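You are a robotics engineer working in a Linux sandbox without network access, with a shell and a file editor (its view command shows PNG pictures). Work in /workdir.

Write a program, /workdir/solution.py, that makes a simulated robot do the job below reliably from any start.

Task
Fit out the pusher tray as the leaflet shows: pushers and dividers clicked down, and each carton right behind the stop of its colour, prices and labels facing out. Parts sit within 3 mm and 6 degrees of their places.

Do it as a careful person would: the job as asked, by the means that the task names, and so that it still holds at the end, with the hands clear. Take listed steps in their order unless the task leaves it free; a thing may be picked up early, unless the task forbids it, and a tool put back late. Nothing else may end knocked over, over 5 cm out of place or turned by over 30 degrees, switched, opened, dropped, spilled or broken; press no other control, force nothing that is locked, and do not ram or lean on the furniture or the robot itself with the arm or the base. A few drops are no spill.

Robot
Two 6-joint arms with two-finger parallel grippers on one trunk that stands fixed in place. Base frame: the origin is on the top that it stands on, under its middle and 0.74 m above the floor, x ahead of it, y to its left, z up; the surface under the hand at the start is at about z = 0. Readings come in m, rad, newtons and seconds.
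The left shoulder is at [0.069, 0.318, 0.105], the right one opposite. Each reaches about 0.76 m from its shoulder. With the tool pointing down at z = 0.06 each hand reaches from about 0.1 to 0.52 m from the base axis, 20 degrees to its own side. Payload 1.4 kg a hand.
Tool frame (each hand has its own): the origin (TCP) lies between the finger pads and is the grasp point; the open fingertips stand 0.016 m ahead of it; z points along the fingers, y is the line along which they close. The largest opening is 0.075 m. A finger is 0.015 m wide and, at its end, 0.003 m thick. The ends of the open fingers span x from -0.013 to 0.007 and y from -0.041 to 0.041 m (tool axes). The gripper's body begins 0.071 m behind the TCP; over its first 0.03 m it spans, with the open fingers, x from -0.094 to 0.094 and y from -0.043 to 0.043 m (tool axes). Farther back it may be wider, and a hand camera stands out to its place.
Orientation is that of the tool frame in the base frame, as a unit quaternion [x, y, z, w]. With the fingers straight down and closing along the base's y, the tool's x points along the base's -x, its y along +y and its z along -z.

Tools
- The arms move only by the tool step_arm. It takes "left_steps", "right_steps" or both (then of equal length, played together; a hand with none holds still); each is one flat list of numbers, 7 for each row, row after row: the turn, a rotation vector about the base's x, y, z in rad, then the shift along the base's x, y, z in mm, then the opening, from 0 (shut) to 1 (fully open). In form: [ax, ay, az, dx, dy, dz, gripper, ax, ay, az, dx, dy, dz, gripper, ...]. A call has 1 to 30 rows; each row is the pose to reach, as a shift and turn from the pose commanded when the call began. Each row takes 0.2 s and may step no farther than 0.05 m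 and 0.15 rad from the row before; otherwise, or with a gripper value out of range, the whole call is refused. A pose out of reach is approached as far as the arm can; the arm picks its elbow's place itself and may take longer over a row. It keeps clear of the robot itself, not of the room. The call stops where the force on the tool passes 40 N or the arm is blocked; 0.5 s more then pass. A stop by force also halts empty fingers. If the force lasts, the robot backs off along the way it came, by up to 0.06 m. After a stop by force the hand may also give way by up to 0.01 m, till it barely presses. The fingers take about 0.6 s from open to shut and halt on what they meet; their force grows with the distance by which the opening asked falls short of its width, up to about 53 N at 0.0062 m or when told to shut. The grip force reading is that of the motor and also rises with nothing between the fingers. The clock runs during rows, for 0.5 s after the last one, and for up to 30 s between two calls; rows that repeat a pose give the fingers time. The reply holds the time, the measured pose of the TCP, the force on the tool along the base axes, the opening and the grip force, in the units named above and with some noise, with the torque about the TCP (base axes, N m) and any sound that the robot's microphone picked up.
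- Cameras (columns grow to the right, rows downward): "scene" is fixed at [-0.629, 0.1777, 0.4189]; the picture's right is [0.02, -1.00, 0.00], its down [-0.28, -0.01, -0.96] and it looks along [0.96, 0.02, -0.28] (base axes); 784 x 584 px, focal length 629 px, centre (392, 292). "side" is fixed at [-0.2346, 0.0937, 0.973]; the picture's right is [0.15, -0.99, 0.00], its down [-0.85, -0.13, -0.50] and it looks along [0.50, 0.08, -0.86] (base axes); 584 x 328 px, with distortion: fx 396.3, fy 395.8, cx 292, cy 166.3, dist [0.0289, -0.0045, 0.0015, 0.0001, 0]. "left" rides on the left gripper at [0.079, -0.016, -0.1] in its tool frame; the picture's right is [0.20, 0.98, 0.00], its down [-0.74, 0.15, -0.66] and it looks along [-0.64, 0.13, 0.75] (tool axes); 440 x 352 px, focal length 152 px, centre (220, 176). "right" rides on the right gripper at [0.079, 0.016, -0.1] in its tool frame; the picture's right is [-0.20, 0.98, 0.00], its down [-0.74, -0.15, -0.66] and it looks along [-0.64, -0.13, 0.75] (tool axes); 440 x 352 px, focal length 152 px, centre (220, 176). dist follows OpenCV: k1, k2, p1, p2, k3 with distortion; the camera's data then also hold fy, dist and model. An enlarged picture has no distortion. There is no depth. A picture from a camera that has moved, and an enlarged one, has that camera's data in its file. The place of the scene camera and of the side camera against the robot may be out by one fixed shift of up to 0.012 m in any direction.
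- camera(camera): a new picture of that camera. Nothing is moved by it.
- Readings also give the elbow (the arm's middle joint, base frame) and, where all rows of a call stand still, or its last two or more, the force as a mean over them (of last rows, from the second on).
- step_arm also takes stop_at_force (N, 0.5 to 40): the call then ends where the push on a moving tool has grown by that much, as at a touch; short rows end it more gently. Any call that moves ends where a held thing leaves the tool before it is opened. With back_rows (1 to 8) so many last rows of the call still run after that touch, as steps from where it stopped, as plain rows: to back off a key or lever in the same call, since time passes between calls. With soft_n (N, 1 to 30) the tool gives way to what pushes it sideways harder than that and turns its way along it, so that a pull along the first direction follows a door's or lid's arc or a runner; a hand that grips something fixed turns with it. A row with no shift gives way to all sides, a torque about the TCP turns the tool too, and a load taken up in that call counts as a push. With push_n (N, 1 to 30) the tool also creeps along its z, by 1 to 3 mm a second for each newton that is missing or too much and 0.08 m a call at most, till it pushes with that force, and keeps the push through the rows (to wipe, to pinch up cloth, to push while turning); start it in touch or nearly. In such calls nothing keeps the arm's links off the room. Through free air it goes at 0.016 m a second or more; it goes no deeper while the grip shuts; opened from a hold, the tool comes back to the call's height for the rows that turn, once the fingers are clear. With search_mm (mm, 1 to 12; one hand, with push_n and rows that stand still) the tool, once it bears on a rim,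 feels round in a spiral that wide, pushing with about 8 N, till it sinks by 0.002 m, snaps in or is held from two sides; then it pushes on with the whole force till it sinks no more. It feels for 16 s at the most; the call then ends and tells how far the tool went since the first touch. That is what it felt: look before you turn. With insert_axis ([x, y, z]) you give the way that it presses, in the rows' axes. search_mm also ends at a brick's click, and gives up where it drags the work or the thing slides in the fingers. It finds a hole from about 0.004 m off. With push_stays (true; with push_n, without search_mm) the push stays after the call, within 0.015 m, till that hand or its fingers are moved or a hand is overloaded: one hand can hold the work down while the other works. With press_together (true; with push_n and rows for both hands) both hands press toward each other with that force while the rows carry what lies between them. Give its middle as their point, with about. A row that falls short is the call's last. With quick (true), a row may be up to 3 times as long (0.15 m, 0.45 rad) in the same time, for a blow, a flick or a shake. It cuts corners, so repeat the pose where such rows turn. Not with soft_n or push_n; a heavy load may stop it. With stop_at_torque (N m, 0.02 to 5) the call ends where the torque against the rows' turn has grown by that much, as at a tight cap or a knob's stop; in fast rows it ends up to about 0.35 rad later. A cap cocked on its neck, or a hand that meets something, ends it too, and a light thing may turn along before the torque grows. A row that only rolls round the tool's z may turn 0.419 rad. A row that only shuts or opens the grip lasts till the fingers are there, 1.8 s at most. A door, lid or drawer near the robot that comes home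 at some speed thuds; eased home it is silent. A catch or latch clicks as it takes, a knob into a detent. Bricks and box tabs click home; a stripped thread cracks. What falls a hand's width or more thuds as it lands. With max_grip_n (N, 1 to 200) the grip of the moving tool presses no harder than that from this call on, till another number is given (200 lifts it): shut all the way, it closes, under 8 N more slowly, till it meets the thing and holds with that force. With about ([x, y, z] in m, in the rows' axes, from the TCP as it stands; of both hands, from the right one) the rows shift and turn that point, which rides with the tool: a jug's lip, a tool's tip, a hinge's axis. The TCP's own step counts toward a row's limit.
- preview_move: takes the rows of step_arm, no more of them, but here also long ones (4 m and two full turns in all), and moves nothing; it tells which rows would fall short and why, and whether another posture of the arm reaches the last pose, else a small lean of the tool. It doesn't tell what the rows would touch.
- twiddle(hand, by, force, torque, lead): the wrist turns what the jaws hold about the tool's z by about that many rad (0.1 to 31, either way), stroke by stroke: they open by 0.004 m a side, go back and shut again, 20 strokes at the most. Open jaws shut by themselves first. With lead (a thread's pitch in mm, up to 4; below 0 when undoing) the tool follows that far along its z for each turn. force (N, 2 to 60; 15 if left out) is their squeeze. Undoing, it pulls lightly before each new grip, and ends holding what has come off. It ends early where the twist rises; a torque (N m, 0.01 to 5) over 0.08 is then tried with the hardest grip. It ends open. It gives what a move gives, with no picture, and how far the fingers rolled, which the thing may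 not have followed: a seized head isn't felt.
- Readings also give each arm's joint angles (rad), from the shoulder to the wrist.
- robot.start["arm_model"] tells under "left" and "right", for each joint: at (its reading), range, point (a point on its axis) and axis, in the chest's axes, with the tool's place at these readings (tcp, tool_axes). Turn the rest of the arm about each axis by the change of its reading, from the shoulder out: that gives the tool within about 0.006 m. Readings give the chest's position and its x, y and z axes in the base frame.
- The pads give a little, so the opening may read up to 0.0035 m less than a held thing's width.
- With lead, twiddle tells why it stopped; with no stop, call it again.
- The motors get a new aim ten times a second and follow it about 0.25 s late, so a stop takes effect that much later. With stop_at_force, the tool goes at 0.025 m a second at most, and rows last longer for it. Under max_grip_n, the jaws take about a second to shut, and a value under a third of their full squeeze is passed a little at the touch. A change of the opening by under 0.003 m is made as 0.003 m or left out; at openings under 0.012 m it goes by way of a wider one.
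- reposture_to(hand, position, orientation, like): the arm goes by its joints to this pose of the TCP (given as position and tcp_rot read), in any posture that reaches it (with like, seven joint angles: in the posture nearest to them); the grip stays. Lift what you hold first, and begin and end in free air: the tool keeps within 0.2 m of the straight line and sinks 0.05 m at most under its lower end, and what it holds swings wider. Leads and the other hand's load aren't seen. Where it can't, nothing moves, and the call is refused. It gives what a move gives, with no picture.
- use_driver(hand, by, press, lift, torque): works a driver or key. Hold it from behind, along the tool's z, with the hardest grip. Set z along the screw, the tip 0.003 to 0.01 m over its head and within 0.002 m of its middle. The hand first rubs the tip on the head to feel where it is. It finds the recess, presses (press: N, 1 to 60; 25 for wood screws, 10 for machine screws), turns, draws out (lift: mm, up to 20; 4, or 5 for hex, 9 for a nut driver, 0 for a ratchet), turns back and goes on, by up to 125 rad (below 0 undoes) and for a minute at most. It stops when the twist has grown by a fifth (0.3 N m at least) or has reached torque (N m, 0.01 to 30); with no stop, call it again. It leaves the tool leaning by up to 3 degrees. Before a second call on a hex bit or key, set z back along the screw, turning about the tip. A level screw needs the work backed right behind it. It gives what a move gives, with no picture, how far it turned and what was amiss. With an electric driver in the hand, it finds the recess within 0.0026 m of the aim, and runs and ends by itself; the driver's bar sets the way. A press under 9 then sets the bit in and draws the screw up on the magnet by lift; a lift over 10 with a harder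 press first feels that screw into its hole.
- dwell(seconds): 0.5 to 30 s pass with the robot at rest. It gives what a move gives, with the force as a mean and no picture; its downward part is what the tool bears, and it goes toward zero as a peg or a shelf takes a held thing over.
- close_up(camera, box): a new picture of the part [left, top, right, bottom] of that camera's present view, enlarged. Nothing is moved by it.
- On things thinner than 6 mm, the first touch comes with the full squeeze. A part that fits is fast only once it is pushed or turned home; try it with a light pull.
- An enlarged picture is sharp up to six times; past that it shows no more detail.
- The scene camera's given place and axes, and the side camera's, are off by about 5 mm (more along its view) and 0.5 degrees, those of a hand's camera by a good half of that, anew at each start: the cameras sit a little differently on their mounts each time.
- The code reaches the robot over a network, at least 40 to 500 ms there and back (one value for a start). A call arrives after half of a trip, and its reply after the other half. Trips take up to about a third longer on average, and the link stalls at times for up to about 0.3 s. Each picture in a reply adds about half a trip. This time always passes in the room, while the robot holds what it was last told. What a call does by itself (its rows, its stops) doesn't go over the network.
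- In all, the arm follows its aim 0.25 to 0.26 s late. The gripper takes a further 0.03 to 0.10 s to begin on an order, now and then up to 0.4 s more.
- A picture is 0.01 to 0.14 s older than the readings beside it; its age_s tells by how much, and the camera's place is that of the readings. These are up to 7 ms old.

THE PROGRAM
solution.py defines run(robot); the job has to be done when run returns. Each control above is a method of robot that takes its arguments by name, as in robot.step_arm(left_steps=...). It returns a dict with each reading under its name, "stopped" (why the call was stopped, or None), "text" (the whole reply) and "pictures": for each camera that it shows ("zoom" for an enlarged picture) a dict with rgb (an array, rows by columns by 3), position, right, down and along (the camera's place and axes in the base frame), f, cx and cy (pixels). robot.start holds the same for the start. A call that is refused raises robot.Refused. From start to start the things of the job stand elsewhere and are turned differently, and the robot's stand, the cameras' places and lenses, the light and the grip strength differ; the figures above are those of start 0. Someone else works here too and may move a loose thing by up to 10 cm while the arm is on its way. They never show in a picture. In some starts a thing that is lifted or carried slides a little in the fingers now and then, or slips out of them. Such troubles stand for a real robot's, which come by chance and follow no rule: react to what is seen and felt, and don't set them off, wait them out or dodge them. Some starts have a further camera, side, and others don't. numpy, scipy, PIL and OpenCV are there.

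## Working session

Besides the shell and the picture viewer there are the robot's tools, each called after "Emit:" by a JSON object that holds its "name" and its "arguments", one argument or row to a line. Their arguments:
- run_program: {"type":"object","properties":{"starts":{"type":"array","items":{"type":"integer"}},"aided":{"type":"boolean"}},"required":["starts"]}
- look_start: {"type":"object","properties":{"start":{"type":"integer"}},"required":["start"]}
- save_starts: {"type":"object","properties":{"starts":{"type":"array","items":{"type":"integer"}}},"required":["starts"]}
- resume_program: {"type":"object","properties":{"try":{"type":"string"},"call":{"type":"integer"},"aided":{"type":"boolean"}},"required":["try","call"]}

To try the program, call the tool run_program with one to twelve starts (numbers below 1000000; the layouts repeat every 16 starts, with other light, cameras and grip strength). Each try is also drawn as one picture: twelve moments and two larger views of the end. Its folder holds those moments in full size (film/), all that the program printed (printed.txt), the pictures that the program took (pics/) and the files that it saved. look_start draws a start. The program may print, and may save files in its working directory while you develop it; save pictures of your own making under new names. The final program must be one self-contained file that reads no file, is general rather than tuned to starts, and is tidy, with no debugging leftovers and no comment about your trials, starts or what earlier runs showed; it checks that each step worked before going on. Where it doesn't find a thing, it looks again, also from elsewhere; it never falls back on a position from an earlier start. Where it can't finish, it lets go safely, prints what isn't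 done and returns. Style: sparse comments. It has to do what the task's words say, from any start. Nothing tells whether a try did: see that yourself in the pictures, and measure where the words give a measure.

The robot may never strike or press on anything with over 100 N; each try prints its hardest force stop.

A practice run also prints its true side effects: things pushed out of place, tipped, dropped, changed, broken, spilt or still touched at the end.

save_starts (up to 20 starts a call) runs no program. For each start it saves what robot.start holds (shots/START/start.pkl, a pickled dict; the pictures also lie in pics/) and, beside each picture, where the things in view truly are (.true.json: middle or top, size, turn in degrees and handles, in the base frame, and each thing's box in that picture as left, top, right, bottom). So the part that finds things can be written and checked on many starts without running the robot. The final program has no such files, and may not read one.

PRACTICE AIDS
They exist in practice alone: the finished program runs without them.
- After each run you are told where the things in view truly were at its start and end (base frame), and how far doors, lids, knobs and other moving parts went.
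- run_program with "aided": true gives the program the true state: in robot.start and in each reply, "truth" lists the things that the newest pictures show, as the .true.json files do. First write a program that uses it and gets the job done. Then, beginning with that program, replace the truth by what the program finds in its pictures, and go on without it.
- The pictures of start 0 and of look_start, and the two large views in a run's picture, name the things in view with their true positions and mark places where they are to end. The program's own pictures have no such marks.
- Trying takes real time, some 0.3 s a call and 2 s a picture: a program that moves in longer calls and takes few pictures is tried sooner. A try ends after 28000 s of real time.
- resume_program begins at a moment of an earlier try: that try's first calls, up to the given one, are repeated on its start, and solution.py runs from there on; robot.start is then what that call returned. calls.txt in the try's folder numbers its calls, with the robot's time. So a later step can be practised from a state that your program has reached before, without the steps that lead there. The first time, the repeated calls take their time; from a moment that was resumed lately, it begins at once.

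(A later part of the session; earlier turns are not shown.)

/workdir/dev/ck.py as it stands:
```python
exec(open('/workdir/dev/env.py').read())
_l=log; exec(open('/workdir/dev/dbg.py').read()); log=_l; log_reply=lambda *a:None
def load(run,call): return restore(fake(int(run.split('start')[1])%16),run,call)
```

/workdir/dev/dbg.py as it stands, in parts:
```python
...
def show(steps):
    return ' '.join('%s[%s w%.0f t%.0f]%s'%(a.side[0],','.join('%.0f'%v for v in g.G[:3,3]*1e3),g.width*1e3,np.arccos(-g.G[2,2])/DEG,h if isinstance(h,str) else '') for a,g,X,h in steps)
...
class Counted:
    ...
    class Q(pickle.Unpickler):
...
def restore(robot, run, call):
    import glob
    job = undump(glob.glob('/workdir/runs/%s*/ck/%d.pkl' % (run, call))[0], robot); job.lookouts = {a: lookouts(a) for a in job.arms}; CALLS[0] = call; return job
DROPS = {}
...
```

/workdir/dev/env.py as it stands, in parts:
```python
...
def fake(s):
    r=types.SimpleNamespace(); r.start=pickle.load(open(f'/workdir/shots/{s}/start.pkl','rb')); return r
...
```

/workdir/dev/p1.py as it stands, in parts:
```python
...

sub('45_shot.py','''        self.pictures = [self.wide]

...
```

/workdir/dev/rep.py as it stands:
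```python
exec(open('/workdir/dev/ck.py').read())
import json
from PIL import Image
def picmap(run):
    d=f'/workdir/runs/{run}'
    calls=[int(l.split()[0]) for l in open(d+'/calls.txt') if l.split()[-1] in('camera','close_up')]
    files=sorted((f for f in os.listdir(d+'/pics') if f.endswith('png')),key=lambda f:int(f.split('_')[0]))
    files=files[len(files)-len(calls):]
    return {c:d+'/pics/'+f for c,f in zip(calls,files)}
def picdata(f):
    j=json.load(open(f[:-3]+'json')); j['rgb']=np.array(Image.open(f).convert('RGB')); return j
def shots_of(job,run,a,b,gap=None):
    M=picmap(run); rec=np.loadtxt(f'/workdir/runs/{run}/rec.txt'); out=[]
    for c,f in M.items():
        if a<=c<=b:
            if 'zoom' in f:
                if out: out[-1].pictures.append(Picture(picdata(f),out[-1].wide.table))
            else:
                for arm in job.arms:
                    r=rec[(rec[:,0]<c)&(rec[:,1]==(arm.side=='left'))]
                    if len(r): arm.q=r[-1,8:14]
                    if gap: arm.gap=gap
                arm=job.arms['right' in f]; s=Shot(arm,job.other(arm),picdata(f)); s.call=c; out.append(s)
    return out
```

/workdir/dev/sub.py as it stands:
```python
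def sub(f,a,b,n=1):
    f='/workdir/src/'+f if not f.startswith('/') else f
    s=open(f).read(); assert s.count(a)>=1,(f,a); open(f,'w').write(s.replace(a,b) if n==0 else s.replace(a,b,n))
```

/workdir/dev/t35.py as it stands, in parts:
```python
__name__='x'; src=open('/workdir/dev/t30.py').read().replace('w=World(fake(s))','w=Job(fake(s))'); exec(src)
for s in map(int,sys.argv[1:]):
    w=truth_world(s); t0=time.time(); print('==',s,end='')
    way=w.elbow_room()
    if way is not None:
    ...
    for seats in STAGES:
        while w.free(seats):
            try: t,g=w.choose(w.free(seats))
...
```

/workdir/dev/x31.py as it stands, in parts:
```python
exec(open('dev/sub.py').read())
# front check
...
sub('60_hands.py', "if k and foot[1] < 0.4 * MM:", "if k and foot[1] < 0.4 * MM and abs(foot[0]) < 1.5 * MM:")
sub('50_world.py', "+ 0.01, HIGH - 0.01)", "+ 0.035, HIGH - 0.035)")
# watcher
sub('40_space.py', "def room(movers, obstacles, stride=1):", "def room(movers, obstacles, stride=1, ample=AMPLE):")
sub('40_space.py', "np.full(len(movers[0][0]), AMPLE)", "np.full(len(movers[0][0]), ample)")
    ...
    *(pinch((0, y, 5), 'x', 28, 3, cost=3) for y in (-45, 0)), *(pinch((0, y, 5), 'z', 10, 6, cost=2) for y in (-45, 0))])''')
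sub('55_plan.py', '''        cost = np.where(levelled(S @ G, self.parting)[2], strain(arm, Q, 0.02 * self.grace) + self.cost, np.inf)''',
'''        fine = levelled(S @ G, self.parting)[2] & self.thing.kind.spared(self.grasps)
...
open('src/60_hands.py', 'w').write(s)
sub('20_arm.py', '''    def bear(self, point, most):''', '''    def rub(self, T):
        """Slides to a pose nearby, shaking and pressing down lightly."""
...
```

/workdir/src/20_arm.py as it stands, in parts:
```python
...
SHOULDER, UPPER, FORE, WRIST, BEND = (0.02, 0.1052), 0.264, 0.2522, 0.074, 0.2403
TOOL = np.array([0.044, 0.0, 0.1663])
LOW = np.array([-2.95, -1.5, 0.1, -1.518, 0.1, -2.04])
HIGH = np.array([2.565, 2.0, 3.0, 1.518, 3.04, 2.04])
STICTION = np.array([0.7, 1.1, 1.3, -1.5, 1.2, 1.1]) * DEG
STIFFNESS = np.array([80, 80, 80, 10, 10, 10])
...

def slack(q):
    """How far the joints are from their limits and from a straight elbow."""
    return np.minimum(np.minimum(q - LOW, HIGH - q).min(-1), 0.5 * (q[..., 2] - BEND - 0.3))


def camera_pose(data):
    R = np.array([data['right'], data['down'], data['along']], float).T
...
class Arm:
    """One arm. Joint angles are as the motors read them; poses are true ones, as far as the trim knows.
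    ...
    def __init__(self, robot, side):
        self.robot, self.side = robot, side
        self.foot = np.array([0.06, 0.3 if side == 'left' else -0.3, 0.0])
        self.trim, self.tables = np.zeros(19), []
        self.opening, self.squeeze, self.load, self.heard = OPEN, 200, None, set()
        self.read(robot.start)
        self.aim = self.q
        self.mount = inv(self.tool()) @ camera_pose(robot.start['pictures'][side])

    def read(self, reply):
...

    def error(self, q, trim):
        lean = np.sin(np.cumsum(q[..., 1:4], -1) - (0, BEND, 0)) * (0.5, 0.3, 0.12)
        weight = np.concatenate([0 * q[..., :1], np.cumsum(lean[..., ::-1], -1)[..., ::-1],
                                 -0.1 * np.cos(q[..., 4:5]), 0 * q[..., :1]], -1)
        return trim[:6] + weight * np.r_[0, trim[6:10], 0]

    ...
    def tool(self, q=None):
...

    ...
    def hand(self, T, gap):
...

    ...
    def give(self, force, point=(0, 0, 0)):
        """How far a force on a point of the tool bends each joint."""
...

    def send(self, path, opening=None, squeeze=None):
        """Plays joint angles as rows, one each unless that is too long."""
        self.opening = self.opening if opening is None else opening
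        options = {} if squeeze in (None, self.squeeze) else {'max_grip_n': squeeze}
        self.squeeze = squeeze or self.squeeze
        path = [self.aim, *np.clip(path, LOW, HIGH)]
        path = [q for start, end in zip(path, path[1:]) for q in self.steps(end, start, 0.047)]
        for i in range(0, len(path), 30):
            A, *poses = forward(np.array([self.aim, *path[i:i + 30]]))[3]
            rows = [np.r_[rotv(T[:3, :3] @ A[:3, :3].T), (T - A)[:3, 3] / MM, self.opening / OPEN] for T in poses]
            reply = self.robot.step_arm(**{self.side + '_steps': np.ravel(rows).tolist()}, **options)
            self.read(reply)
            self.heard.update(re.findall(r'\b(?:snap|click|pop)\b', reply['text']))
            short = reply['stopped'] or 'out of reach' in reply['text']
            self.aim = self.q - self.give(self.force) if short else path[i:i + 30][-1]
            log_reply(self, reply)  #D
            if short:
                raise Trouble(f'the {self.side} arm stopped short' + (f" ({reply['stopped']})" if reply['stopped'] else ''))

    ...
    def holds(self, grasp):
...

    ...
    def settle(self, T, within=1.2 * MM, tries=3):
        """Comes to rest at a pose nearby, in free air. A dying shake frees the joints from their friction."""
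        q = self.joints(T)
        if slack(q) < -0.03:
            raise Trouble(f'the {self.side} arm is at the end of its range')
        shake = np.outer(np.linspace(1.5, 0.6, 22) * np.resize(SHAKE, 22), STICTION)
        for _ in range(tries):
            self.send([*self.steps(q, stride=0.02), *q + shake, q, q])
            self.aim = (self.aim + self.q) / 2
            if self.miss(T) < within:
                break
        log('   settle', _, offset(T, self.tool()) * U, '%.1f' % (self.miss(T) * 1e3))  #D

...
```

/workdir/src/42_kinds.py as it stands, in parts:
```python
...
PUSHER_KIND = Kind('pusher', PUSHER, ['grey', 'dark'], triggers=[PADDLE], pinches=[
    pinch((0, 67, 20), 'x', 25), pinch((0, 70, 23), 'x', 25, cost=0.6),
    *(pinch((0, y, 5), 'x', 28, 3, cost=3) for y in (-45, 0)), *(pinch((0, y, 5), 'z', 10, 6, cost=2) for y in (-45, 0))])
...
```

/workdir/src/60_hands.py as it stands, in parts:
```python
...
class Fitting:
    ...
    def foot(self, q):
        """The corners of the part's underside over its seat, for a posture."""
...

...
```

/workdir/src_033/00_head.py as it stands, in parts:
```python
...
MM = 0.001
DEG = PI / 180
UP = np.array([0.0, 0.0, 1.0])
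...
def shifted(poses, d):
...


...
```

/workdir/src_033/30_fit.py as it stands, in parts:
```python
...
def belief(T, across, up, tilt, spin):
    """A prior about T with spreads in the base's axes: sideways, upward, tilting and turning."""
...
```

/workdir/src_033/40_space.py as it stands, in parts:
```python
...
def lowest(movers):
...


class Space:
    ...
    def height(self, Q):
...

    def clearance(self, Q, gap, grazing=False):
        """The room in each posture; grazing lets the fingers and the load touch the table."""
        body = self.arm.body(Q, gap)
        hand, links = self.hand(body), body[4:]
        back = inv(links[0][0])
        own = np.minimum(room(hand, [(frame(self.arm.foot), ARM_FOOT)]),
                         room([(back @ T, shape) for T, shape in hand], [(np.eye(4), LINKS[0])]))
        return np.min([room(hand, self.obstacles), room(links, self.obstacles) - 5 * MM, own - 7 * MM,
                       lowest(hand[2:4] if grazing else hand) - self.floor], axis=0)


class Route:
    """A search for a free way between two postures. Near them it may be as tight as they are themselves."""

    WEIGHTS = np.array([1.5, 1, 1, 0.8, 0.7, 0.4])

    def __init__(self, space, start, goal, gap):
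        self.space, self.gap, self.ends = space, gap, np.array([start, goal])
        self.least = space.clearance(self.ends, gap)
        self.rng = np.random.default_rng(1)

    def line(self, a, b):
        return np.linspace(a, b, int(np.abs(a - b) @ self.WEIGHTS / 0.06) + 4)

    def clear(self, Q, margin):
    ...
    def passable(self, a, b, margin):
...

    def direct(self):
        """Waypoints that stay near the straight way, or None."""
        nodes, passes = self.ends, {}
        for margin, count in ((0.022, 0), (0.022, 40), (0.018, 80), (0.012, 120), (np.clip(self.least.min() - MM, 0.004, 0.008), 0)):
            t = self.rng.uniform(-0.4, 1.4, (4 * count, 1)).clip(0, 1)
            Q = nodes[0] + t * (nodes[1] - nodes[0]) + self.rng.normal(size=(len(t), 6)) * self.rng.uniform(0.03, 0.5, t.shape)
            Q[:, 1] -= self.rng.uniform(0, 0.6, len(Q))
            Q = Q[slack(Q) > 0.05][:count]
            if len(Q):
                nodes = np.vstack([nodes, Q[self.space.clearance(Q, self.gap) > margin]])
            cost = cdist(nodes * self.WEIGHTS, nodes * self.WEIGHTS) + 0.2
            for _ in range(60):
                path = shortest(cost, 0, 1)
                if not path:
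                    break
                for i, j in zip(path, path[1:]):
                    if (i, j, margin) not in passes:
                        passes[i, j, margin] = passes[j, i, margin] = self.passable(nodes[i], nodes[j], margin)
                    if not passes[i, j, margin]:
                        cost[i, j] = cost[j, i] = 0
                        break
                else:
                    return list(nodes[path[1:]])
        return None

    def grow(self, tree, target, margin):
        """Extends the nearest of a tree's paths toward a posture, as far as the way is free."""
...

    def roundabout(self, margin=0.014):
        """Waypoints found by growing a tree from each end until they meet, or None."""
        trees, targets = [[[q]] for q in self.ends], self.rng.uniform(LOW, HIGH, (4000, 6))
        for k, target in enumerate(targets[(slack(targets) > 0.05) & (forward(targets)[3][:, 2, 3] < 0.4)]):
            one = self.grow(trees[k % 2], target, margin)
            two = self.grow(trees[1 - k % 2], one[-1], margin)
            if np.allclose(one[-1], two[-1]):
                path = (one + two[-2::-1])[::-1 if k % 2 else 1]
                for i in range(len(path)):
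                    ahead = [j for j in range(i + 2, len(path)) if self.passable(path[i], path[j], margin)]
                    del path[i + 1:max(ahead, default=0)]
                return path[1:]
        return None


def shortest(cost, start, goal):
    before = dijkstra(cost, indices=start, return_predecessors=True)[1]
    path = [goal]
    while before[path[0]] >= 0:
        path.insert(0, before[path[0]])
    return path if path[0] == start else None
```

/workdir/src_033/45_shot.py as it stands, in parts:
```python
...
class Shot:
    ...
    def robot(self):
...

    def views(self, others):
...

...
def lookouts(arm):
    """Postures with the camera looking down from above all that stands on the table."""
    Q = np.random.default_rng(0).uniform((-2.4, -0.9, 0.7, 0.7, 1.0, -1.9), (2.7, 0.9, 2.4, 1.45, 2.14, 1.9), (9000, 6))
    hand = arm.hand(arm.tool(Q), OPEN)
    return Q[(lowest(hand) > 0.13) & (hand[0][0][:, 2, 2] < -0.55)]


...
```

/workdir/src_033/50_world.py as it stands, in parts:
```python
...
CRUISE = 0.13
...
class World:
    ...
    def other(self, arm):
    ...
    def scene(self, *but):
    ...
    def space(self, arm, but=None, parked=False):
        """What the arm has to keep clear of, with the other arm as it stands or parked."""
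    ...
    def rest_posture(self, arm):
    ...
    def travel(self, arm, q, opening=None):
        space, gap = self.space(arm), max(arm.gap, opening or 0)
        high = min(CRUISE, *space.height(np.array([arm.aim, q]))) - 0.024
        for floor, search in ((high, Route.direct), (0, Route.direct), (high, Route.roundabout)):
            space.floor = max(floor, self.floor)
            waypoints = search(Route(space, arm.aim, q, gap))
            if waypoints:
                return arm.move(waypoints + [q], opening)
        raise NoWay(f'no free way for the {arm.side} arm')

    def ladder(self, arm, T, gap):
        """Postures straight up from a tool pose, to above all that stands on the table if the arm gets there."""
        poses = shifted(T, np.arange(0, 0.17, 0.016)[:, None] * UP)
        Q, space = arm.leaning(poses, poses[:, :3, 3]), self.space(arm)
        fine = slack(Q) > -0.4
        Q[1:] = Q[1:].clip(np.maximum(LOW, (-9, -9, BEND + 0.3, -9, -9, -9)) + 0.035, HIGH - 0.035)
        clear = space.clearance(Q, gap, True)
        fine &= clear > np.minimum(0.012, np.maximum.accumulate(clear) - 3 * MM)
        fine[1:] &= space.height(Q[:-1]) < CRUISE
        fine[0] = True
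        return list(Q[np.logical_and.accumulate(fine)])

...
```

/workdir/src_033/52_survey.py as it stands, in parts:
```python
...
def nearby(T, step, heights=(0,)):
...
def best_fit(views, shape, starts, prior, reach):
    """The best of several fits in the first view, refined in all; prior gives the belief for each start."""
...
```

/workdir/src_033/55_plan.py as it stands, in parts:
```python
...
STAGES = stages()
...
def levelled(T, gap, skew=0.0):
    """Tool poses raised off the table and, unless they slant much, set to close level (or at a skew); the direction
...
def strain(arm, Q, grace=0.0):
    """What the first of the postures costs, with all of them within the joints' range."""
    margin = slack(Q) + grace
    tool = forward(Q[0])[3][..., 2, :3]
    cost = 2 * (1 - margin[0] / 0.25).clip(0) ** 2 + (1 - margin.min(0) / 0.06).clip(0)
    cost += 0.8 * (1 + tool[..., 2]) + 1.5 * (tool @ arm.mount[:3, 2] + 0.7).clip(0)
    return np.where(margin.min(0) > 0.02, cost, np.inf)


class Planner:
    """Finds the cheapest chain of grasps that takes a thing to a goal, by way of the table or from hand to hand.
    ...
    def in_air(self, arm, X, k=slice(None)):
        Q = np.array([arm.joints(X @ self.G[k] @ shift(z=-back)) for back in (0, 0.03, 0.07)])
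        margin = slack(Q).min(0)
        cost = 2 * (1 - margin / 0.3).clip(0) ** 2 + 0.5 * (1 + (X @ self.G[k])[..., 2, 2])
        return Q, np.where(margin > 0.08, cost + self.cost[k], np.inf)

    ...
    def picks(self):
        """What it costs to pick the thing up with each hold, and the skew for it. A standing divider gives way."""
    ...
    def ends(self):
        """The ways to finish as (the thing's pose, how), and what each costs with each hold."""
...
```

```bash
cd /workdir; python3 - <<'E'
exec(open('dev/sub.py').read())
sub('20_arm.py','''LOW = np.array([-2.95, -1.5, 0.1, -1.518, 0.1, -2.04])
HIGH = np.array([2.565, 2.0, 3.0, 1.518, 3.04, 2.04])
''','')
sub('20_arm.py','''def slack(q):
    """How far the joints are from their limits and from a straight elbow."""
    return np.minimum(np.minimum(q - LOW, HIGH - q).min(-1), 0.5 * (q[..., 2] - BEND - 0.3))


''','''def outreach(q):
    """How far the wrist stands out from the axis of the arm's foot. On that axis the arm can't be steered."""
    return SHOULDER[0] + np.sin(np.cumsum(q[..., 1:4], -1) - (0, BEND, 0)) @ (UPPER, FORE, WRIST)


''')
sub('20_arm.py','''        self.trim, self.tables = np.zeros(19), []
''','''        model = robot.start['arm_model'][side]
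        ranges = np.delete(model['range'], 2, 0)
        ranges[0] = np.sort(ranges[0] * model['axis'][0][2])
        self.low, self.high = ranges.T + [[DEG], [-DEG]]
        self.trim, self.tables = np.zeros(19), []
''')
sub('20_arm.py','''    def error(self, q, trim):
''','''    def slack(self, q):
        """How far the joints are from their limits and from a straight elbow."""
        return np.minimum(np.minimum(q - self.low, self.high - q).min(-1), 0.5 * (q[..., 2] - BEND - 0.3))

    def error(self, q, trim):
''')
sub('20_arm.py','np.clip(path, LOW, HIGH)','np.clip(path, self.low, self.high)')
sub('20_arm.py','if slack(q) < -0.03:','if self.slack(q) < -0.03:')
sub('20_arm.py','''            self.aim = self.q - self.give(self.force) if short else path[i:i + 30][-1]
''','''            self.aim = self.strained() if short else path[i:i + 30][-1]
''')
sub('20_arm.py','''            self.aim = self.q - self.give(self.force)

    def part''','''            self.aim = self.strained()

    def part''')
sub('20_arm.py','''    def send(self, path, opening=None, squeeze=None):
''','''    def strained(self):
        """Where the joints are aimed, to judge by the force. A small one is only friction."""
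        return self.q - self.give(self.force) * (np.linalg.norm(self.force) > 7)

    def send(self, path, opening=None, squeeze=None):
''')
sub('40_space.py','''                       lowest(hand[2:4] if grazing else hand) - self.floor], axis=0)''','''                       lowest(hand[2:4] if grazing else hand) - self.floor, 2 * (outreach(Q) - 0.025)], axis=0)''')
sub('40_space.py','Q = Q[slack(Q) > 0.05][:count]','Q = Q[self.arm.slack(Q) > 0.05][:count]')
sub('40_space.py','''        self.space, self.gap, self.ends = space, gap, np.array([start, goal])
        self.least = space.clearance(self.ends, gap)
        self.rng = np.random.default_rng(1)
''','''        self.space, self.arm, self.gap, self.ends = space, space.arm, gap, np.array([start, goal])
        self.least = space.clearance(self.ends, gap)
''')
sub('40_space.py','''    WEIGHTS = np.array([1.5, 1, 1, 0.8, 0.7, 0.4])
''','''    WEIGHTS = np.array([1.5, 1, 1, 0.8, 0.7, 0.4])
    rng = np.random.default_rng(1)
''')
s=open('src/40_space.py').read()
a=s.index('    def roundabout'); b=s.index('def shortest')
s=s[:a]+'''    def target(self, tree):
        """A posture to grow a tree toward: near one of its tips, or anywhere between the headings of the ends."""
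        low, high = self.arm.low + 0.05, self.arm.high - 0.05
        while True:
            q = self.rng.uniform(low, high)
            q[0] = self.rng.uniform(self.ends[:, 0].min() - 0.6, self.ends[:, 0].max() + 0.6)
            if self.rng.random() < 0.6:
                q = tree[self.rng.integers(len(tree))][-1] + self.rng.normal(size=6) * self.rng.uniform(0.1, 0.5)
            q = q.clip(low, high)
            if self.arm.slack(q) > 0.04 and self.arm.tool(q)[2, 3] < 0.45:
                return q

    def roundabout(self):
        """Waypoints found by growing a tree from each end until they meet, or None."""
        trees = [[[q]] for q in self.ends]
        for k, margin in enumerate(np.repeat((0.016, 0.012, 0.009), 400)):
            one = self.grow(trees[k % 2], self.target(trees[k % 2]), margin)
            two = self.grow(trees[1 - k % 2], one[-1], margin)
            if np.allclose(one[-1], two[-1]):
                path = (one + two[-2::-1])[::-1 if k % 2 else 1]
                for i in range(len(path)):
                    ahead = [j for j in range(i + 2, len(path)) if self.passable(path[i], path[j], margin)]
                    del path[i + 1:max(ahead, default=0)]
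                return path[1:]
        return None


'''+s[b:]
open('src/40_space.py','w').write(s)
sub('50_world.py','fine = slack(Q) > -0.4','fine = arm.slack(Q) > -0.4')
sub('50_world.py','Q[1:].clip(np.maximum(LOW, (-9, -9, BEND + 0.3, -9, -9, -9)) + 0.035, HIGH - 0.035)','Q[1:].clip(np.maximum(arm.low, (-9, -9, BEND + 0.3, -9, -9, -9)) + 0.025, arm.high - 0.025)')
sub('50_world.py','((high, Route.direct), (0, Route.direct), (high, Route.roundabout))','itertools.product((high, 0), (Route.direct, Route.roundabout))')
sub('55_plan.py','margin = slack(Q) + grace','margin = arm.slack(Q) + grace')
sub('55_plan.py','margin = slack(Q).min(0)','margin = arm.slack(Q).min(0)')
sub('45_shot.py','return Q[(lowest(hand) > 0.13) & (hand[0][0][:, 2, 2] < -0.55)]','return Q[(lowest(hand) > 0.13) & (hand[0][0][:, 2, 2] < -0.55) & (arm.slack(Q) > 0.03)]')
s=open('dev/dbg.py').read()
s=s.replace("job.lookouts = {a: lookouts(a) for a in job.arms}; CALLS[0] = call","[setattr(a, 'low', np.array([-3.002 if a.side == 'left' else -2.566, -1.518, .052, -1.518, .052, -2.042])) or setattr(a, 'high', np.array([2.566 if a.side == 'left' else 3.002, 2.042, 3.037, 1.518, 3.089, 2.042])) for a in job.arms]; job.lookouts = {a: lookouts(a) for a in job.arms}; CALLS[0] = call")
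open('dev/dbg.py','w').write(s)
E
cat > dev/t102.py <<'E'
exec(open('/workdir/dev/rep.py').read())
job=load('033_start138',791)
a=Arm(fake(0),'left'); print(a.low,a.high); a=Arm(fake(0),'right'); print(a.low,a.high)
t=next(t for t in job.things if t.name=='red carton')
P=Planner(job,t,[STAGES[3][0]]); c=P.picks[0]
for n in np.argsort(c)[:12]:
    if c[n]<np.inf: print('%.1f'%c[n],show([(*P.holds[n],0,'')]))
plan=P.search(); print(plan[0],show(plan[1])); arm,grasp,X,how=plan[1][0]
T,way,_=levelled(t.T@grasp.G,grasp.opening); T=shifted(T,.03*way+.04*UP)
o=job.other(arm); o.q=o.aim=job.rest_posture(o)
rungs=job.ladder(arm,T,grasp.opening); sp=job.space(arm); goal=rungs[-1]
print(arm.q/DEG,goal/DEG,job.rest_posture(arm)/DEG)
for start in (arm.q,job.rest_posture(arm)):
  high=min(CRUISE,*sp.height(np.array([start,goal])))-.024
  for floor,search in itertools.product((high,0),(Route.direct,Route.roundabout)):
    for k in range(2):
        sp.floor=floor; t0=time.time(); w=search(Route(sp,start,goal,grasp.opening)); print('%.3f'%floor,search.__name__,w and len(w),'%.1fs'%(time.time()-t0),flush=True)
E
python3 dev/t102.py
```

```text
[-3.  -1.5  0.1 -1.5  0.1 -2. ] [2.6 2.  3.  1.5 3.1 2. ]
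[-2.6 -1.5  0.1 -1.5  0.1 -2. ] [3.  2.  3.  1.5 3.1 2. ]
0.4 r[7,0,81 w30 t60]
0.5 r[16,0,81 w30 t60]
0.5 r[-2,0,81 w30 t60]
2.6 r[16,0,81 w30 t60]
3.0 r[15,0,83 w30 t45]
3.1 r[8,0,79 w30 t75]
3.2 r[-1,0,79 w30 t75]
3.2 r[17,0,79 w30 t75]
3.4 r[7,0,52 w30 t60]
6.933707919154555 r[7,0,81 w30 t60]table r[-0,0,56 w30 t0]table l[-0,0,85 w30 t0]
[78.2 33.4 49.2 81.3 97.  37.7] [151.7   8.9 104.3  74.3 149.  -78.1] [-57.3 -35.5 111.7  81.4  90.    0. ]
0.106 direct None 1.4s
0.106 direct None 1.4s
0.106 roundabout 4 1.6s
0.106 roundabout 4 1.3s
0.000 direct None 1.5s
0.000 direct None 1.4s
0.000 roundabout 3 0.7s
0.000 roundabout 5 0.6s
0.106 direct None 1.2s
0.106 direct None 1.2s
0.106 roundabout 4 1.1s
0.106 roundabout 5 0.6s
0.000 direct 4 0.2s
0.000 direct None 1.2s
0.000 roundabout 3 1.3s
0.000 roundabout 3 0.1s
```

```bash
cd /workdir; (timeout 560 python3 dev/t35.py 0 1 2 3 4 5 6 7 > /tmp/a.txt 2>&1 &  timeout 560 python3 dev/t35.py 10 8 9 11 12 13 14 15 > /tmp/b.txt 2>&1; wait); cat /tmp/a.txt /tmp/b.txt
```

```text
== 0  pp 0.9  l;  pp 4.3  r[0,65,28 w25 t15]table l[0,65,28 w25 t15];  pp 5.4  r[0,67,28 w25 t0]table l[0,65,28 w25 t15];  dd 1.0  l;  dd 1.3  l;  dd 1.5  l;  dd 3.9 skew36 l;  bs 0.5  l;  gs 0.5  l;  rs 1.4  l;  rc 0.3  l;  bc 0.2  l;  gc 0.5  l; 13s
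== 1  pp 0.9  l;  pp 0.9  l;  pp 3.9  r[0,69,28 w25 t15]table l[0,65,28 w25 t15];  dd 1.0  l;  dd 1.0  l;  dd 1.0  l;  dd 1.4  l;  gs 0.5  l;  bs 0.5  l;  rs 1.4  l;  gc 0.3  l;  bc 0.3  l;  rc 1.2  l; 8s
== 2  pp 0.9  l;  pp 0.9  l;  pp 3.9  r[0,67,28 w25 t0]table l[0,65,28 w25 t15];  dd 1.4  l;  dd 2.2 skew12 l;  dd 2.2 skew12 l;  dd 3.7 skew-36 l;  bs 0.5  l;  gs 0.5  l;  rs 1.4  l;  rc 0.5  l;  bc 0.7  l;  gc 4.3  l[-0,0,85 w30 t0]table l[2,0,85 w30 t15]; 13s
== 3  pp 0.9  l;  pp 3.5  r;  pp 5.1  l[0,69,28 w25 t15]table l[0,65,28 w25 t15];  dd 1.0  l;  dd 2.6  l;  dd 3.2 skew24 l;  dd 9.9  l[11,3,26 w52 t90]air r[0,27,42 w3 t15];  bs 0.5  l;  gs 0.7  l;  rs 1.4  l;  gc 0.2  l;  bc 0.6  l;  rc 3.3  r[-0,0,85 w30 t0]table l[-0,0,56 w30 t0]; 31s
== 4  pp 1.0  l;  pp 2.0  l;  pp 5.2  r[0,65,28 w25 t15]table l[0,65,28 w25 t15];  dd 2.2  l;  dd 2.8  l;  dd 3.2 skew24 l;  dd 3.8 skew12 l;  bs 0.5  l;  gs 0.5  l;  rs 1.4  l;  bc 0.3  l;  rc 1.0  l;  gc 3.5  l[-0,0,56 w30 t0]table l[2,0,85 w30 t15]; 13s
== 5 slide [28.98 -7.76  0.  ] 4.000355602329364e-12 l[-25,84,31 w8 t0]  pp 1.2  l;  pp 1.4  l;  pp 2.9  l;  dd 1.0  l;  dd 1.0  l;  dd 1.0  l;  dd 1.0  l;  gs 0.5  l;  rs 1.4  l;  bs 1.2  l;  rc 0.3  l;  gc 0.3  l;  bc 0.2  l; 5s
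== 6  pp 0.9  l;  pp 0.9  l;  pp 4.2  l[0,71,27 w25 t30]table l[0,65,28 w25 t15];  dd 1.1  l;  dd 2.3 skew12 l;  dd 2.3 skew12 l;  dd 2.9  l;  bs 0.5  l;  rs 1.4  l;  gs 1.4  l;  gc 0.2  l;  bc 0.4  l;  rc 2.5  l; 10s
== 7  pp 1.1  r;  pp 3.9  r[0,67,28 w25 t0]table l[0,65,28 w25 t15];  pp 10.5  l[0,-48,18 w28 t15]table l[0,65,28 w25 t15];  dd 1.0  l;  dd 1.0  l;  dd 1.0  l;  dd 1.0  l;  rs 2.7  l;  bs 3.6  l;  gs 5.8  l[-3,0,49 w4 t15];  gc 0.2  l;  bc 2.6  l;  rc 2.8  l; 24s
== 10  pp 0.9  l;  pp 1.9  r;  pp 9.9  r[0,-45,18 w28 t0]table l[0,65,28 w25 t15];  dd 1.0  l;  dd 1.0  l;  dd 1.2  l;  dd 1.0  l;  gs 0.5  l;  bs 0.6  l;  rs 1.4  l;  gc 0.2  l;  bc 0.7  r;  rc 6.8  r[7,0,81 w30 t60]table r[-0,0,85 w30 t0]table l[-0,0,85 w30 t0]; 23s
== 8  pp 0.9  l;  pp 0.9  l;  pp 4.3  r[0,71,27 w25 t30]table l[0,65,28 w25 t15];  dd 1.0  l;  dd 1.0  l;  dd 1.1  l;  dd 1.0  l;  gs 0.5  l;  rs 1.4  l;  bs 1.0  l;  gc 0.3  l;  bc 0.3  l;  rc 3.2  l[-0,0,56 w30 t0]table l[-0,0,85 w30 t0]; 14s
== 9  pp 0.9  l;  pp 4.8  r[0,65,28 w25 t15]table l[0,65,28 w25 t15];  pp 3.9  r[0,67,28 w25 t0]table l[0,65,28 w25 t15];  dd 1.7  l;  dd 1.9  l;  dd 4.4 skew24 l;  dd 16.0  l[10,-46,26 w52 t90]air r[0,6,40 w3 t45]table l[0,-27,42 w3 t15];  bs 0.5  l;  gs 0.5  l;  rs 1.4  l;  bc 0.2  l;  rc 1.0  l;  gc 3.5  l[-0,0,56 w30 t0]table l[2,0,85 w30 t15]; 21s
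== 11  pp 0.9  l;  pp 0.9  l;  pp 0.9  l;  dd 1.0  l;  dd 1.2  l;  dd 1.9 skew12 l;  dd 3.2 skew24 l;  bs 0.5  l;  gs 0.7  l;  rs 1.4  l;  gc 0.3  l;  bc 0.8  l;  rc 1.9  l; 5s
== 12  pp 0.9  l;  pp 4.0  r[0,67,28 w25 t0]table l[0,65,28 w25 t15];  pp 4.2  r[0,67,28 w25 t0]table l[0,65,28 w25 t15];  dd 1.9  l;  dd 2.3 skew12 l;  dd 3.9 skew36 l;  dd 15.5  l[11,-43,26 w52 t90]air r[0,29,41 w3 t30]table l[0,27,42 w3 t15];  bs 0.5  l;  rs 1.4  l;  gs 1.5  l;  rc 0.2  l;  gc 0.3  l;  bc 0.2  l; 24s
== 13  pp 0.9  l;  pp 0.9  l;  pp 5.2  r[0,71,27 w25 t30]table l[0,65,28 w25 t15];  dd 1.0  l;  dd 1.0  l;  dd 1.0  l;  dd 1.0  l;  gs 0.5  l;  bs 0.7  l;  rs 1.4  l;  bc 0.3  l;  gc 1.8  l;  rc 3.1  r[-0,0,85 w30 t0]table l[-0,0,85 w30 t0]; 17s
== 14  pp 1.8  l;  pp 3.9  r[0,67,28 w25 t0]table l[0,65,28 w25 t15];  gc 0.0  l;MOVED  pp 4.0  r[0,67,28 w25 t0]table l[0,65,28 w25 t15];  dd 1.9  l;  dd 2.4  l;  dd 2.2 skew12 l;  dd 6.8 skew12 l[0,-66,40 w3 t45];  bs 0.5  l;  gs 0.5  l;  rs 1.4  l;  bc 0.4  l;  rc 1.2  l;  gc 3.5  l[-0,0,56 w30 t0]table l[2,0,85 w30 t15]; 20s
== 15 slide [38.  0.  0.] 4.000355602329364e-12 l[-25,84,31 w8 t0]  pp 1.3  l;  pp 0.9  l;  pp 3.9  r[0,67,28 w25 t0]table l[0,65,28 w25 t15];  dd 1.0  l;  dd 1.0  l;  dd 1.3  l;  dd 1.3  l;  bs 1.0  l;  rs 1.4  l;  gs 1.6  l;  rc 0.3  l;  gc 0.3  l;  bc 0.9  l; 7s
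```

```bash
cd /workdir; for r in 116 124 130 142; do echo == $r; grep -B7 -A2 "in the way" runs/033_start$r/log.txt | cut -c1-200 | grep -v CK; done
```

```text
== 116
 613 c287    confirm pusher 0.87 149 [ 0.  -1.4  5.6  0.4 -1.   0.1]
 613 c287    review pusher 0.40 62 2.5
 618 c288    settle 0 [ 0.8  0.1  0.7 -0.   0.2  0.2] 0.7
 622 c289    creep [-0.9  2.3 -9.8] [-0.3  1.   0.2] [-1.6  2.6 -1.9]
 626 c290    settle 0 [ 2.6  1.   5.5 -0.3  0.8  0.2] 2.8
 626 c290    creep [-0.2  1.5 -6. ] [-0.3  0.8  0.2] [ 1.7 -2.8  1.1]
 630 c291    settle 0 [ 4.5  0.4  7.2 -0.2  1.  -0. ] 4.1
 630 c291 TROUBLE something is in the way of the left hand 
 633 c292 STEP pusher [347.  -36.7   0. ] 1.8 l[0,65,28 w25 t15] 0
--
1153 c476    review divider 0.47 64 4.1
1153 c476    review divider 0.64 137 1.1
1157 c477    settle 0 [ 0.1 -0.5 -1.6  0.1  0.1  0. ] 1.1
1161 c478    creep [  0.    0.  -10.3] [ 0.5  0.7 -0.1] [-0.2 -0.7 -1.3]
1165 c479    settle 0 [ 4.4 -0.5  6.9  0.3  0.6 -0.3] 3.3
1165 c479    creep [-0.6 -0.1 -8.2] [ 0.3  0.6 -0.3] [-3.6 -0.4 -1.8]
1169 c480    settle 0 [ 4.2 -0.3  6.4  0.4  0.5 -0.1] 3.1
1169 c480 TROUBLE something is in the way of the left hand 
1172 c481 STEP divider [633.7 228.2   0. ] 2.4 l[0,-4,41 w3 t30] 12
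== 124
1215 c492    review green stop 0.00 0 0.0
1215 c492    review blue stop 0.00 0 0.0
1223 c494    settle 1 [ 1.7 -5.7  4.6  0.9  0.   0.1] 3.4
1226 c495    creep [ 1.3 -0.4  8.5] [-0.5 -0.5  0.2] [1.8 0.4 0.2]
1230 c496    settle 0 [-3.6  5.8 -5.2 -0.9 -0.5 -0.1] 4.1
1230 c496    creep [ 2.3 -0.9  8.2] [-0.9 -0.5 -0.1] [ 0.4  0.  -0.1]
1234 c497    settle 0 [-3.4  7.4 -6.7 -0.9 -0.4 -0.1] 4.7
1234 c497 TROUBLE something is in the way of the left hand 
1237 c498 STEP divider [661.1 417.7   0. ] 4.6 l[0,-25,42 w3 t0] 36
== 130
1432 c525 STEP divider [670.6 474.5   0. ] 3.7 l[0,27,42 w3 t15] -36
1439 c529    confirm divider 0.66 115 [ 2.4 -0.3  0.4 -0.3  0.2  0.5]
1448 c531    settle 1 [ 3.   2.4  4.1 -0.8 -0.3  0.3] 2.9
1452 c532    creep [-0.4 -1.2 -5.7] [-0.6 -0.2  0.1] [-0.1 -0.3 -0.6]
1456 c533    settle 0 [ 1.1  6.3  4.3 -1.1 -0.1  0.3] 3.9
1456 c533    creep [-2.5 -0.4 -7.3] [-1.1 -0.1  0.3] [-4.6 -0.8 -0.6]
1460 c534    settle 0 [ 1.4  6.7  4.6 -0.9 -0.2  0.3] 4.0
1460 c534 TROUBLE something is in the way of the left hand 
1463 c535 STEP divider [670.6 474.5   0. ] 4.1 l[0,-27,42 w3 t15] 36
== 142
1524 c580    confirm divider 0.67 134 [-0.6 -0.6 -0.8 -0.2  0.   0.1]
1524 c580    review divider 0.30 30 2.3
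1529 c581    settle 0 [-1.6 -0.4 -0.6 -0.1 -0.3  0.1] 1.0
1532 c582    creep [ 1.1 -0.7  3.3] [-0.2 -0.4  0.1] [-1.7  0.4  0.4]
1536 c583    settle 0 [-4.4  1.4 -1.9 -0.4 -0.5  0.3] 2.9
1536 c583    creep [ 2.3 -0.3  4.4] [-0.4 -0.5  0.3] [ 0.5 -0.1  0.3]
1539 c584    settle 0 [ 6.  -2.5  3.4  0.5  0.5 -0.2] 4.1
1539 c584 TROUBLE something is in the way of the left hand 
1542 c585 STEP divider [645.  281.5   0. ] 2.8 l[0,-29,41 w3 t30] 12
```

```bash
cd /workdir; grep -n "TROUBLE\|STEP\|robot's body" runs/033_start136/log.txt | cut -c1-200 | head -40; grep -B32 -A14 "does not sit" runs/033_start136/log.txt | cut -c1-200
```

```text
54: 376 c181 STEP pusher [356.4 154.3   0. ] 0.9 l[0,65,28 w25 t15] 0
64: 408 c193 STEP pusher held 0.2 l[-0,66,30 w25 t15] 0
126: 606 c249 STEP pusher [302.2  95.1   0. ] 0.9 l[0,65,28 w25 t15] 0
135: 632 c260 STEP pusher held 0.2 l[-1,64,29 w25 t15] 0
162: 715 c295 STEP pusher [497.8 -59.3   0. ] 4.3 r[0,71,27 w25 t30]table l[0,65,28 w25 t15] 0
169: 746 c308 STEP pusher held 4.0 r[-0,70,24 w25 t31]table l[0,65,28 w25 t15] 0
176: 788 c321 STEP pusher [237.8 -12.8   0. ] 0.9 l[0,65,28 w25 t15] 0
178: 799 c327 TROUBLE the pusher is not where it was 
185: 881 c363 STEP pusher [242.3 -13.    0. ] 0.9 l[0,65,28 w25 t15] 0
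187: 893 c369 TROUBLE the pusher is not where it was 
193: 939 c398 STEP pusher [238.    8.    3.8] 0.9 l[0,65,28 w25 t15] 0
203: 977 c411 STEP pusher held 0.2 l[-0,67,31 w25 t15] 0
243:1085 c453 STEP divider [352.1 462.6   0. ] 1.0 l[0,27,42 w3 t15] 0
255:1107 c464 STEP divider held 0.2 l[-0,29,41 w3 t14] 0
284:1190 c497 STEP divider [441.2 629.6   0. ] 1.0 l[0,-27,42 w3 t15] 0
293:1217 c509 STEP divider held 0.2 l[-0,-27,40 w3 t15] 0
328:1322 c541    reply left [-1.   0.5 18.3] None  left hand out of reach, approached as far as the arm can: row 2 (row 2: the arm would meet the robot's body; short by 0.006 m and 0.017 rad)
339:1366 c562 STEP divider [360.3 518.7   0. ] 1.1 l[0,-27,42 w3 t15] 0
352:1393 c574 STEP divider held 0.2 l[-0,-29,40 w3 t15] 0
381:1493 c602    reply left [0.4 0.2 7.9] None  left hand out of reach, approached as far as the arm can: row 2 (row 2: the arm would meet the robot's body; short by 0.006 m and 0.017 rad)
389:1528 c620 STEP divider [349.5 558.    0. ] 1.0 l[0,-27,42 w3 t15] 0
397:1549 c631 STEP divider held 0.3 l[-0,-26,41 w3 t17] 0
438:1683 c670    reply left [-0.2  2.  24.6] None  left hand out of reach, approached as far as the arm can: row 1 (row 1: the arm would meet the robot's body; short by 0.003 m and 0.017 rad)
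448:1710 c687 TROUBLE the divider does not sit right 
450:1711 c687 STEP divider [280.  408.1  17.4] 1.1 l[0,-27,42 w3 t15] 0
461:1745 c700 STEP divider held 0.2 l[-0,-30,40 w3 t14] 0
497:1858 c736 STEP green stop [117.2 648.6  12. ] 0.4 l[2,0,42 w4 t15] 0
507:1883 c747 STEP green stop held 0.2 l[2,0,41 w4 t16] 0
530:1987 c783 STEP red stop [197.1 514.2  12. ] 1.4 l[13,0,42 w4 t0] 0
539:2016 c796 STEP red stop held 0.2 l[13,-0,41 w4 t1] 0
563:2104 c829 STEP blue stop [157.1 581.8  12. ] 1.0 l[-0,0,49 w4 t0] 0
573:2138 c842 STEP blue stop held 0.0 l[-0,0,48 w4 t0] 0
603:2250 c882 STEP blue carton [126.1  86.8   0. ] 0.3 l[-0,0,56 w30 t0] 0
612:2282 c894 STEP blue carton held 0.1 l[-0,-0,55 w30 t0] 0
648:2422 c940 STEP green carton [206.8 156.7  -0. ] 0.3 l[-0,0,56 w30 t0] 0
655:2452 c952 STEP green carton held 0.0 l[-1,0,56 w30 t0] 0
691:2578 c1000 STEP red carton [127.4 -64.2  -0. ] 3.1 l[-0,0,56 w30 t0]table l[-0,0,85 w30 t0] 0
698:2612 c1013 STEP red carton held 3.1 l[-1,0,54 w30 t1]table l[-0,0,85 w30 t0] 0
703:2643 c1024 STEP red carton [290.7 603.8   0. ] 0.1 l[-0,0,85 w30 t0] 0
713:2671 c1035 STEP red carton held 0.0 l[1,0,85 w30 t1] 0
1623 c652    poise [0.64, 1.18, 0.34]
1630 c653    settle 0 [0.6 0.  1.5 0.2 0.1 0.1] 0.8
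1630 c653    poise [0.74, 0.17, 0.65]
1637 c654    settle 0 [-0.   0.1 -1.1 -0.   0.  -0.1] 0.6
1637 c654    poise [0.41, 1.03, 0.61]
1643 c655    settle 0 [-0.8  2.  -0.6 -0.3 -0.4 -0. ] 2.6
1643 c655    poise [2.24, 0.75, 0.52]
1649 c656    swing 11.0 11.1 lag 1.23 [-3.6 -1.4  4.9]
1652 c657    swing 10.2 11.5 lag 1.25 [-2.7  0.   7. ]
1656 c658    swing 7.6 10.4 lag 1.19 [-2.3  0.5  4.2]
1660 c659    swing 1.9 8.1 lag 0.71 [-2.7  0.9  3.7]
1660 c659    height [8.1 1.9 8.1 2.  7.7 2.1 8.  2.3] [ 0.1 -3.1  5. ] [-2.7  0.9  3.7] set()
1660 c659    height [8.1 1.9 8.1 2.  7.7 2.1 8.  2.3] [ 0.1 -3.1  5. ] [-2.7  0.9  3.7] set()
1667 c663    tray left 0.82 617 [-0.8 -0.2 -0.1 -0.1  0.4 -0.1]
1667 c663    grip 0.83 121 [-0.8 -0.2 -0.6  0.3  0.8  0.3] gap 2.2
1667 c663    height [3.5 5.7 3.5 5.7 3.6 5.6 3.5 5.6] [-0.4 -0.3  4.6] [-0.2 -0.2  6.2] set()
1670 c664    bear 9.0 [-0.4 -0.5 -0.3] [-0.1 -0.   0.1  0.  -0.1 -0.1] [-1.7  0.5  8.2] set()
1672 c665    bear 13.5 [-0.8 -0.3 -0.2] [-0.   0.   0.   0.2 -0.1 -0.1] [ 0.9  0.3 11.4] set()
1674 c666    bear 18.0 [-1.1 -0.5 -0.6] [-0.1  0.2 -0.1  0.3 -0.1 -0. ] [-1.9 -0.4 15.2] set()
1677 c667    bear 22.5 [-1.6 -0.8 -1.6] [-0.1  0.4  0.   0.3 -0.1 -0.1] [ 0.7  1.9 18.7] set()
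1679 c668    bear 27.0 [-4.  -1.8 -4.4] [-0.   0.7  0.4  0.4 -0.1  0. ] [ 0.1  2.1 21.5] set()
1682 c669    bear 31.5 [-4.4 -2.  -4.7] [-0.   0.7  0.5  0.4 -0.2 -0. ] [-0.3  1.9 24.8] set()
1683 c670    reply left [-0.2  2.  24.6] None  left hand out of reach, approached as far as the arm can: row 1 (row 1: the arm would meet the robot's body; short by 0.003 m and 0.017 rad)
1695 c675 CK
1700 c680    tray left 0.71 717 [-1.7 -0.3 -0.8 -0.8  0.6  0.3]
1701 c680    seated? divider 0.66 0.80 219 [ 0.1  1.5  6.4  4.1  0.2 -0. ]
1709 c687    tray left 0.72 623 [ 0.5 -0.2  0.5  0.  -0.1 -0.4]
1710 c687    tray left 0.71 382 [-1.2  0.6 -1.4  0.   0.7  0.2]
1710 c687    seated? divider 0.66 0.80 219 [ 0.1  1.5  6.4  4.1  0.2 -0. ]
1710 c687    seated? divider 0.82 0.82 159 [-0.1  1.7  0.3  0.5  0.7  0. ]
1710 c687    seated? divider 0.58 0.74 114 [-1.7  1.5  5.9  3.2  0.5 -0. ]
1710 c687    seated? divider 0.58 0.78 495 [-0.5  2.2  5.   3.4  0.2  0.3]
1710 c687 TROUBLE the divider does not sit right 
1710 c687 CK
1711 c687 STEP divider [280.  408.1  17.4] 1.1 l[0,-27,42 w3 t15] 0
1716 c691    confirm divider 0.73 130 [-0.4 -1.9  1.2 -0.  -0.3 -0.4]
1716 c691    review stop holder 0.74 97 2.6
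1716 c691    review red stop 0.22 23 2.1
1724 c693    settle 1 [ 2.1  3.  -2.  -0.8  0.4  0. ] 4.0
1728 c694    creep [-1.7 -0.6 -2.6] [0.1 0.9 0. ] [1.4 1.2 0.2]
1731 c695    settle 0 [ 2.5  1.   0.4 -0.1  0.7 -0.1] 2.5
1731 c695    creep [-2.3  0.9 -1.2] [-0.1  0.7 -0.1] [-0.3 -0.3 -0.7]
1734 c696    shut gap 2.2 [ 0.3 -0.7 -0.2]
1745 c700    grip 0.72 88 [ 2.8  0.4 -0.4  0.1  1.4  0.6] gap 2.2
1745 c700 CK
1745 c700 STEP divider held 0.2 l[-0,-30,40 w3 t14] 0
1750 c705    tray left 0.79 839 [-0.4  0.  -0.7 -0.1  0.5 -0.1]
```

```bash
cd /workdir; sed -n 169,203p runs/033_start136/log.txt | cut -c1-180; python3 - <<'E'
import json
for l in open('runs/033_start136/truth.jsonl'):
    c,T=json.loads(l)
    if 305<c<412:
        print(c,[(t['centre'],t.get('yaw'),t.get('tilt')) for t in T if 'track' in t['name'] and t['centre'][1]<.1 and t['centre'][0]<.4])
E
ls runs/033_start136/fits | grep -i "03[0-9][0-9]_\|040"
```

```text
 746 c308 STEP pusher held 4.0 r[-0,70,24 w25 t31]table l[0,65,28 w25 t15] 0
 764 c313    grip 0.68 197 [-0.1  0.4 -0.9 -0.1 -0.2  0.2] gap 26.4
 770 c314    settle 0 [-3.8  0.5  1.9  0.1 -0.4  0.1] 3.1
 773 c315    creep [-2.1 -2.1 -1.6] [ 0.4 -0.3  0.1] [-1.  -1.2 -0.1]
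 778 c316    settle 0 [-0.1 -0.3  1.9 -0.1 -0.2 -0. ] 1.3
 778 c316    creep [-0.8  0.3 -1.7] [-0.1 -0.2 -0. ] [-1.4 -0.6  0.2]
 788 c321 CK
 788 c321 STEP pusher [237.8 -12.8   0. ] 0.9 l[0,65,28 w25 t15] 0
 799 c327    confirm pusher 0.31 138 [  2.6 -11.5   0.8  -0.3  -0.   -0.7]
 799 c327 TROUBLE the pusher is not where it was 
 799 c327 CK
 841 c356    review red carton 0.71 127 7.0
 841 c356    review blue carton 0.54 133 1.4
 850 c356 find 0 pusher ('0.49', 449, array([239.9,  -9.6,   0. ]), array([0., 0., 1.]))
 881 c363 find 1 pusher ('0.74', 342, array([241.1, -12. ,   0. ]), array([0., 0., 1.]))
 881 c363 refine pusher [ 0.2 -1.2  0.   0.   0.  -0.2] 9
 881 c363 STEP pusher [242.3 -13.    0. ] 0.9 l[0,65,28 w25 t15] 0
 893 c369    confirm pusher 0.30 163 [-14.5  -3.8  -1.7  -0.1  -0.5   2.2]
 893 c369 TROUBLE the pusher is not where it was 
 893 c369 CK
 931 c398    review red carton 0.70 121 5.6
 931 c398    review blue carton 0.54 131 1.6
 939 c398 find 0 pusher ('0.56', 468, array([239. ,   8.5,   2.8]), array([ 0., -0.,  1.]))
 939 c398 refine pusher [ 0.3 -0.9  1.   0.8 -0.6 -0.3] 9
 939 c398 STEP pusher [238.    8.    3.8] 0.9 l[0,65,28 w25 t15] 0
 950 c402    confirm pusher 0.90 148 [ 1.1 -0.3 -1.6  0.4  1.   0. ]
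 950 c402    review red carton 0.00 0 0.0
 950 c402    review green carton 0.00 0 0.0
 950 c402    review blue carton 0.00 0 0.0
 957 c404    settle 1 [-2.4  1.2 -1.   0.1 -0.5 -0.2] 2.5
 961 c405    creep [1.6 0.3 1.7] [ 0.  -0.4 -0.3] [ 0.1 -0.6 -0.5]
 963 c406    shut gap 25.2 [-0.6  0.5  0. ]
 977 c411    grip 0.83 198 [-1.9  0.2 -0.7 -0.3 -0.3 -0.3] gap 25.2
 977 c411 CK
 977 c411 STEP pusher held 0.2 l[-0,67,31 w25 t15] 0
307 []
312 [([0.239, -0.008, 0.069], -129.0, 2)]
326 [([0.242, -0.003, 0.017], -131.0, 0)]
332 [([0.242, -0.003, 0.017], -131.0, 0)]
336 [([0.242, -0.003, 0.017], -131.0, 0)]
340 [([0.242, -0.003, 0.017], -131.0, 0)]
346 [([0.242, -0.003, 0.017], -131.0, 0)]
350 [([0.242, -0.003, 0.017], -131.0, 0)]
354 [([0.242, -0.003, 0.017], -131.0, 0)]
359 [([0.242, -0.003, 0.017], -131.0, 0)]
362 [([0.242, -0.003, 0.017], -131.0, 0)]
368 [([0.242, -0.003, 0.017], -131.0, 0)]
374 [([0.242, -0.003, 0.017], -131.0, 0)]
378 [([0.242, -0.003, 0.017], -131.0, 0)]
382 [([0.242, -0.003, 0.017], -131.0, 0)]
388 [([0.242, -0.003, 0.017], -131.0, 0)]
392 [([0.242, -0.003, 0.017], -131.0, 0)]
396 [([0.242, -0.003, 0.017], -131.0, 0)]
401 [([0.242, -0.003, 0.017], -131.0, 0)]
410 [([0.244, -0.004, 0.152], -131.0, 2)]
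0301_confirm24.jpg
0308_grip25.jpg
0313_grip26.jpg
0327_confirm27.jpg
0369_confirm28.jpg
0402_confirm29.jpg
1040_tray199.jpg
```

```bash
cd /workdir; cat > dev/t103.py <<'E'
exec(open('/workdir/dev/rep.py').read())
run='033_start136'
for ck,c in((321,326),(327,368)):
    job=load(run,321); t=next(t for t in job.things if t.kind is PUSHER_KIND and not t.seat)
    if c>330: t.spot.T[:2,3]=(.2423,-.013)
    shot=shots_of(job,run,c,c+1)[0]
    for steps in([5],[11,20],[10,20,30]):
        t0=time.time()
        fit=best_fit(shot.views(job.scene(t))[::-1],t.shape,[S for s in steps for S in nearby(t.T,s*MM)],lambda S:belief(S,.006,.002,.012,.06),5)
        print(c,steps,'%.2f'%fit.score,fit.seen,(fit.T-t.T)[:3,3]*1e3,'%.1fs'%(time.time()-t0))
E
python3 dev/t103.py; grep -h "confirm" runs/03[123]*/log.txt | awk '{for(i=1;i<=NF;i++) if($i ~ /^0\.[0-9][0-9]$/){print $i; break}}' | sort -n | head -40 | tr '\n' ' '; grep -c "not where it was" runs/03[23]*/log.txt | tr '\n' ' '
```

```text
326 [5] 0.31 137.60000000000002 [-10.5   5.5   0.8] 0.2s
326 [11, 20] 0.81 157.8 [ 0.4 19.   2.3] 0.3s
326 [10, 20, 30] 0.81 158.8 [ 0.4 19.   2.2] 0.4s
368 [5] 0.31 162.6 [ 6.9 12.1 -1.9] 0.2s
368 [11, 20] 0.79 153.60000000000002 [-3.1 19.8  2. ] 0.3s
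368 [10, 20, 30] 0.79 153.60000000000002 [-3.1 19.8  2. ] 0.4s
0.00 0.02 0.06 0.07 0.25 0.30 0.31 0.43 0.43 0.44 0.46 0.46 0.46 0.46 0.47 0.48 0.49 0.49 0.49 0.51 0.51 0.52 0.52 0.52 0.53 0.54 0.54 0.55 0.55 0.55 0.55 0.56 0.56 0.56 0.56 0.57 0.57 0.58 0.58 0.58 runs/032_start112/log.txt:0 runs/032_start114/log.txt:0 runs/032_start115/log.txt:1 runs/032_start116/log.txt:0 runs/032_start117/log.txt:0 runs/032_start121/log.txt:1 runs/032_start123/log.txt:0 runs/032_start124/log.txt:0 runs/032_start125/log.txt:0 runs/032_start129/log.txt:0 runs/033_start115/log.txt:1 runs/033_start116/log.txt:0 runs/033_start124/log.txt:0 runs/033_start130/log.txt:0 runs/033_start134/log.txt:0 runs/033_start135/log.txt:0 runs/033_start136/log.txt:2 runs/033_start138/log.txt:0 runs/033_start139/log.txt:0 runs/033_start141/log.txt:0 runs/033_start142/log.txt:1 runs/033_start143/log.txt:1 
```

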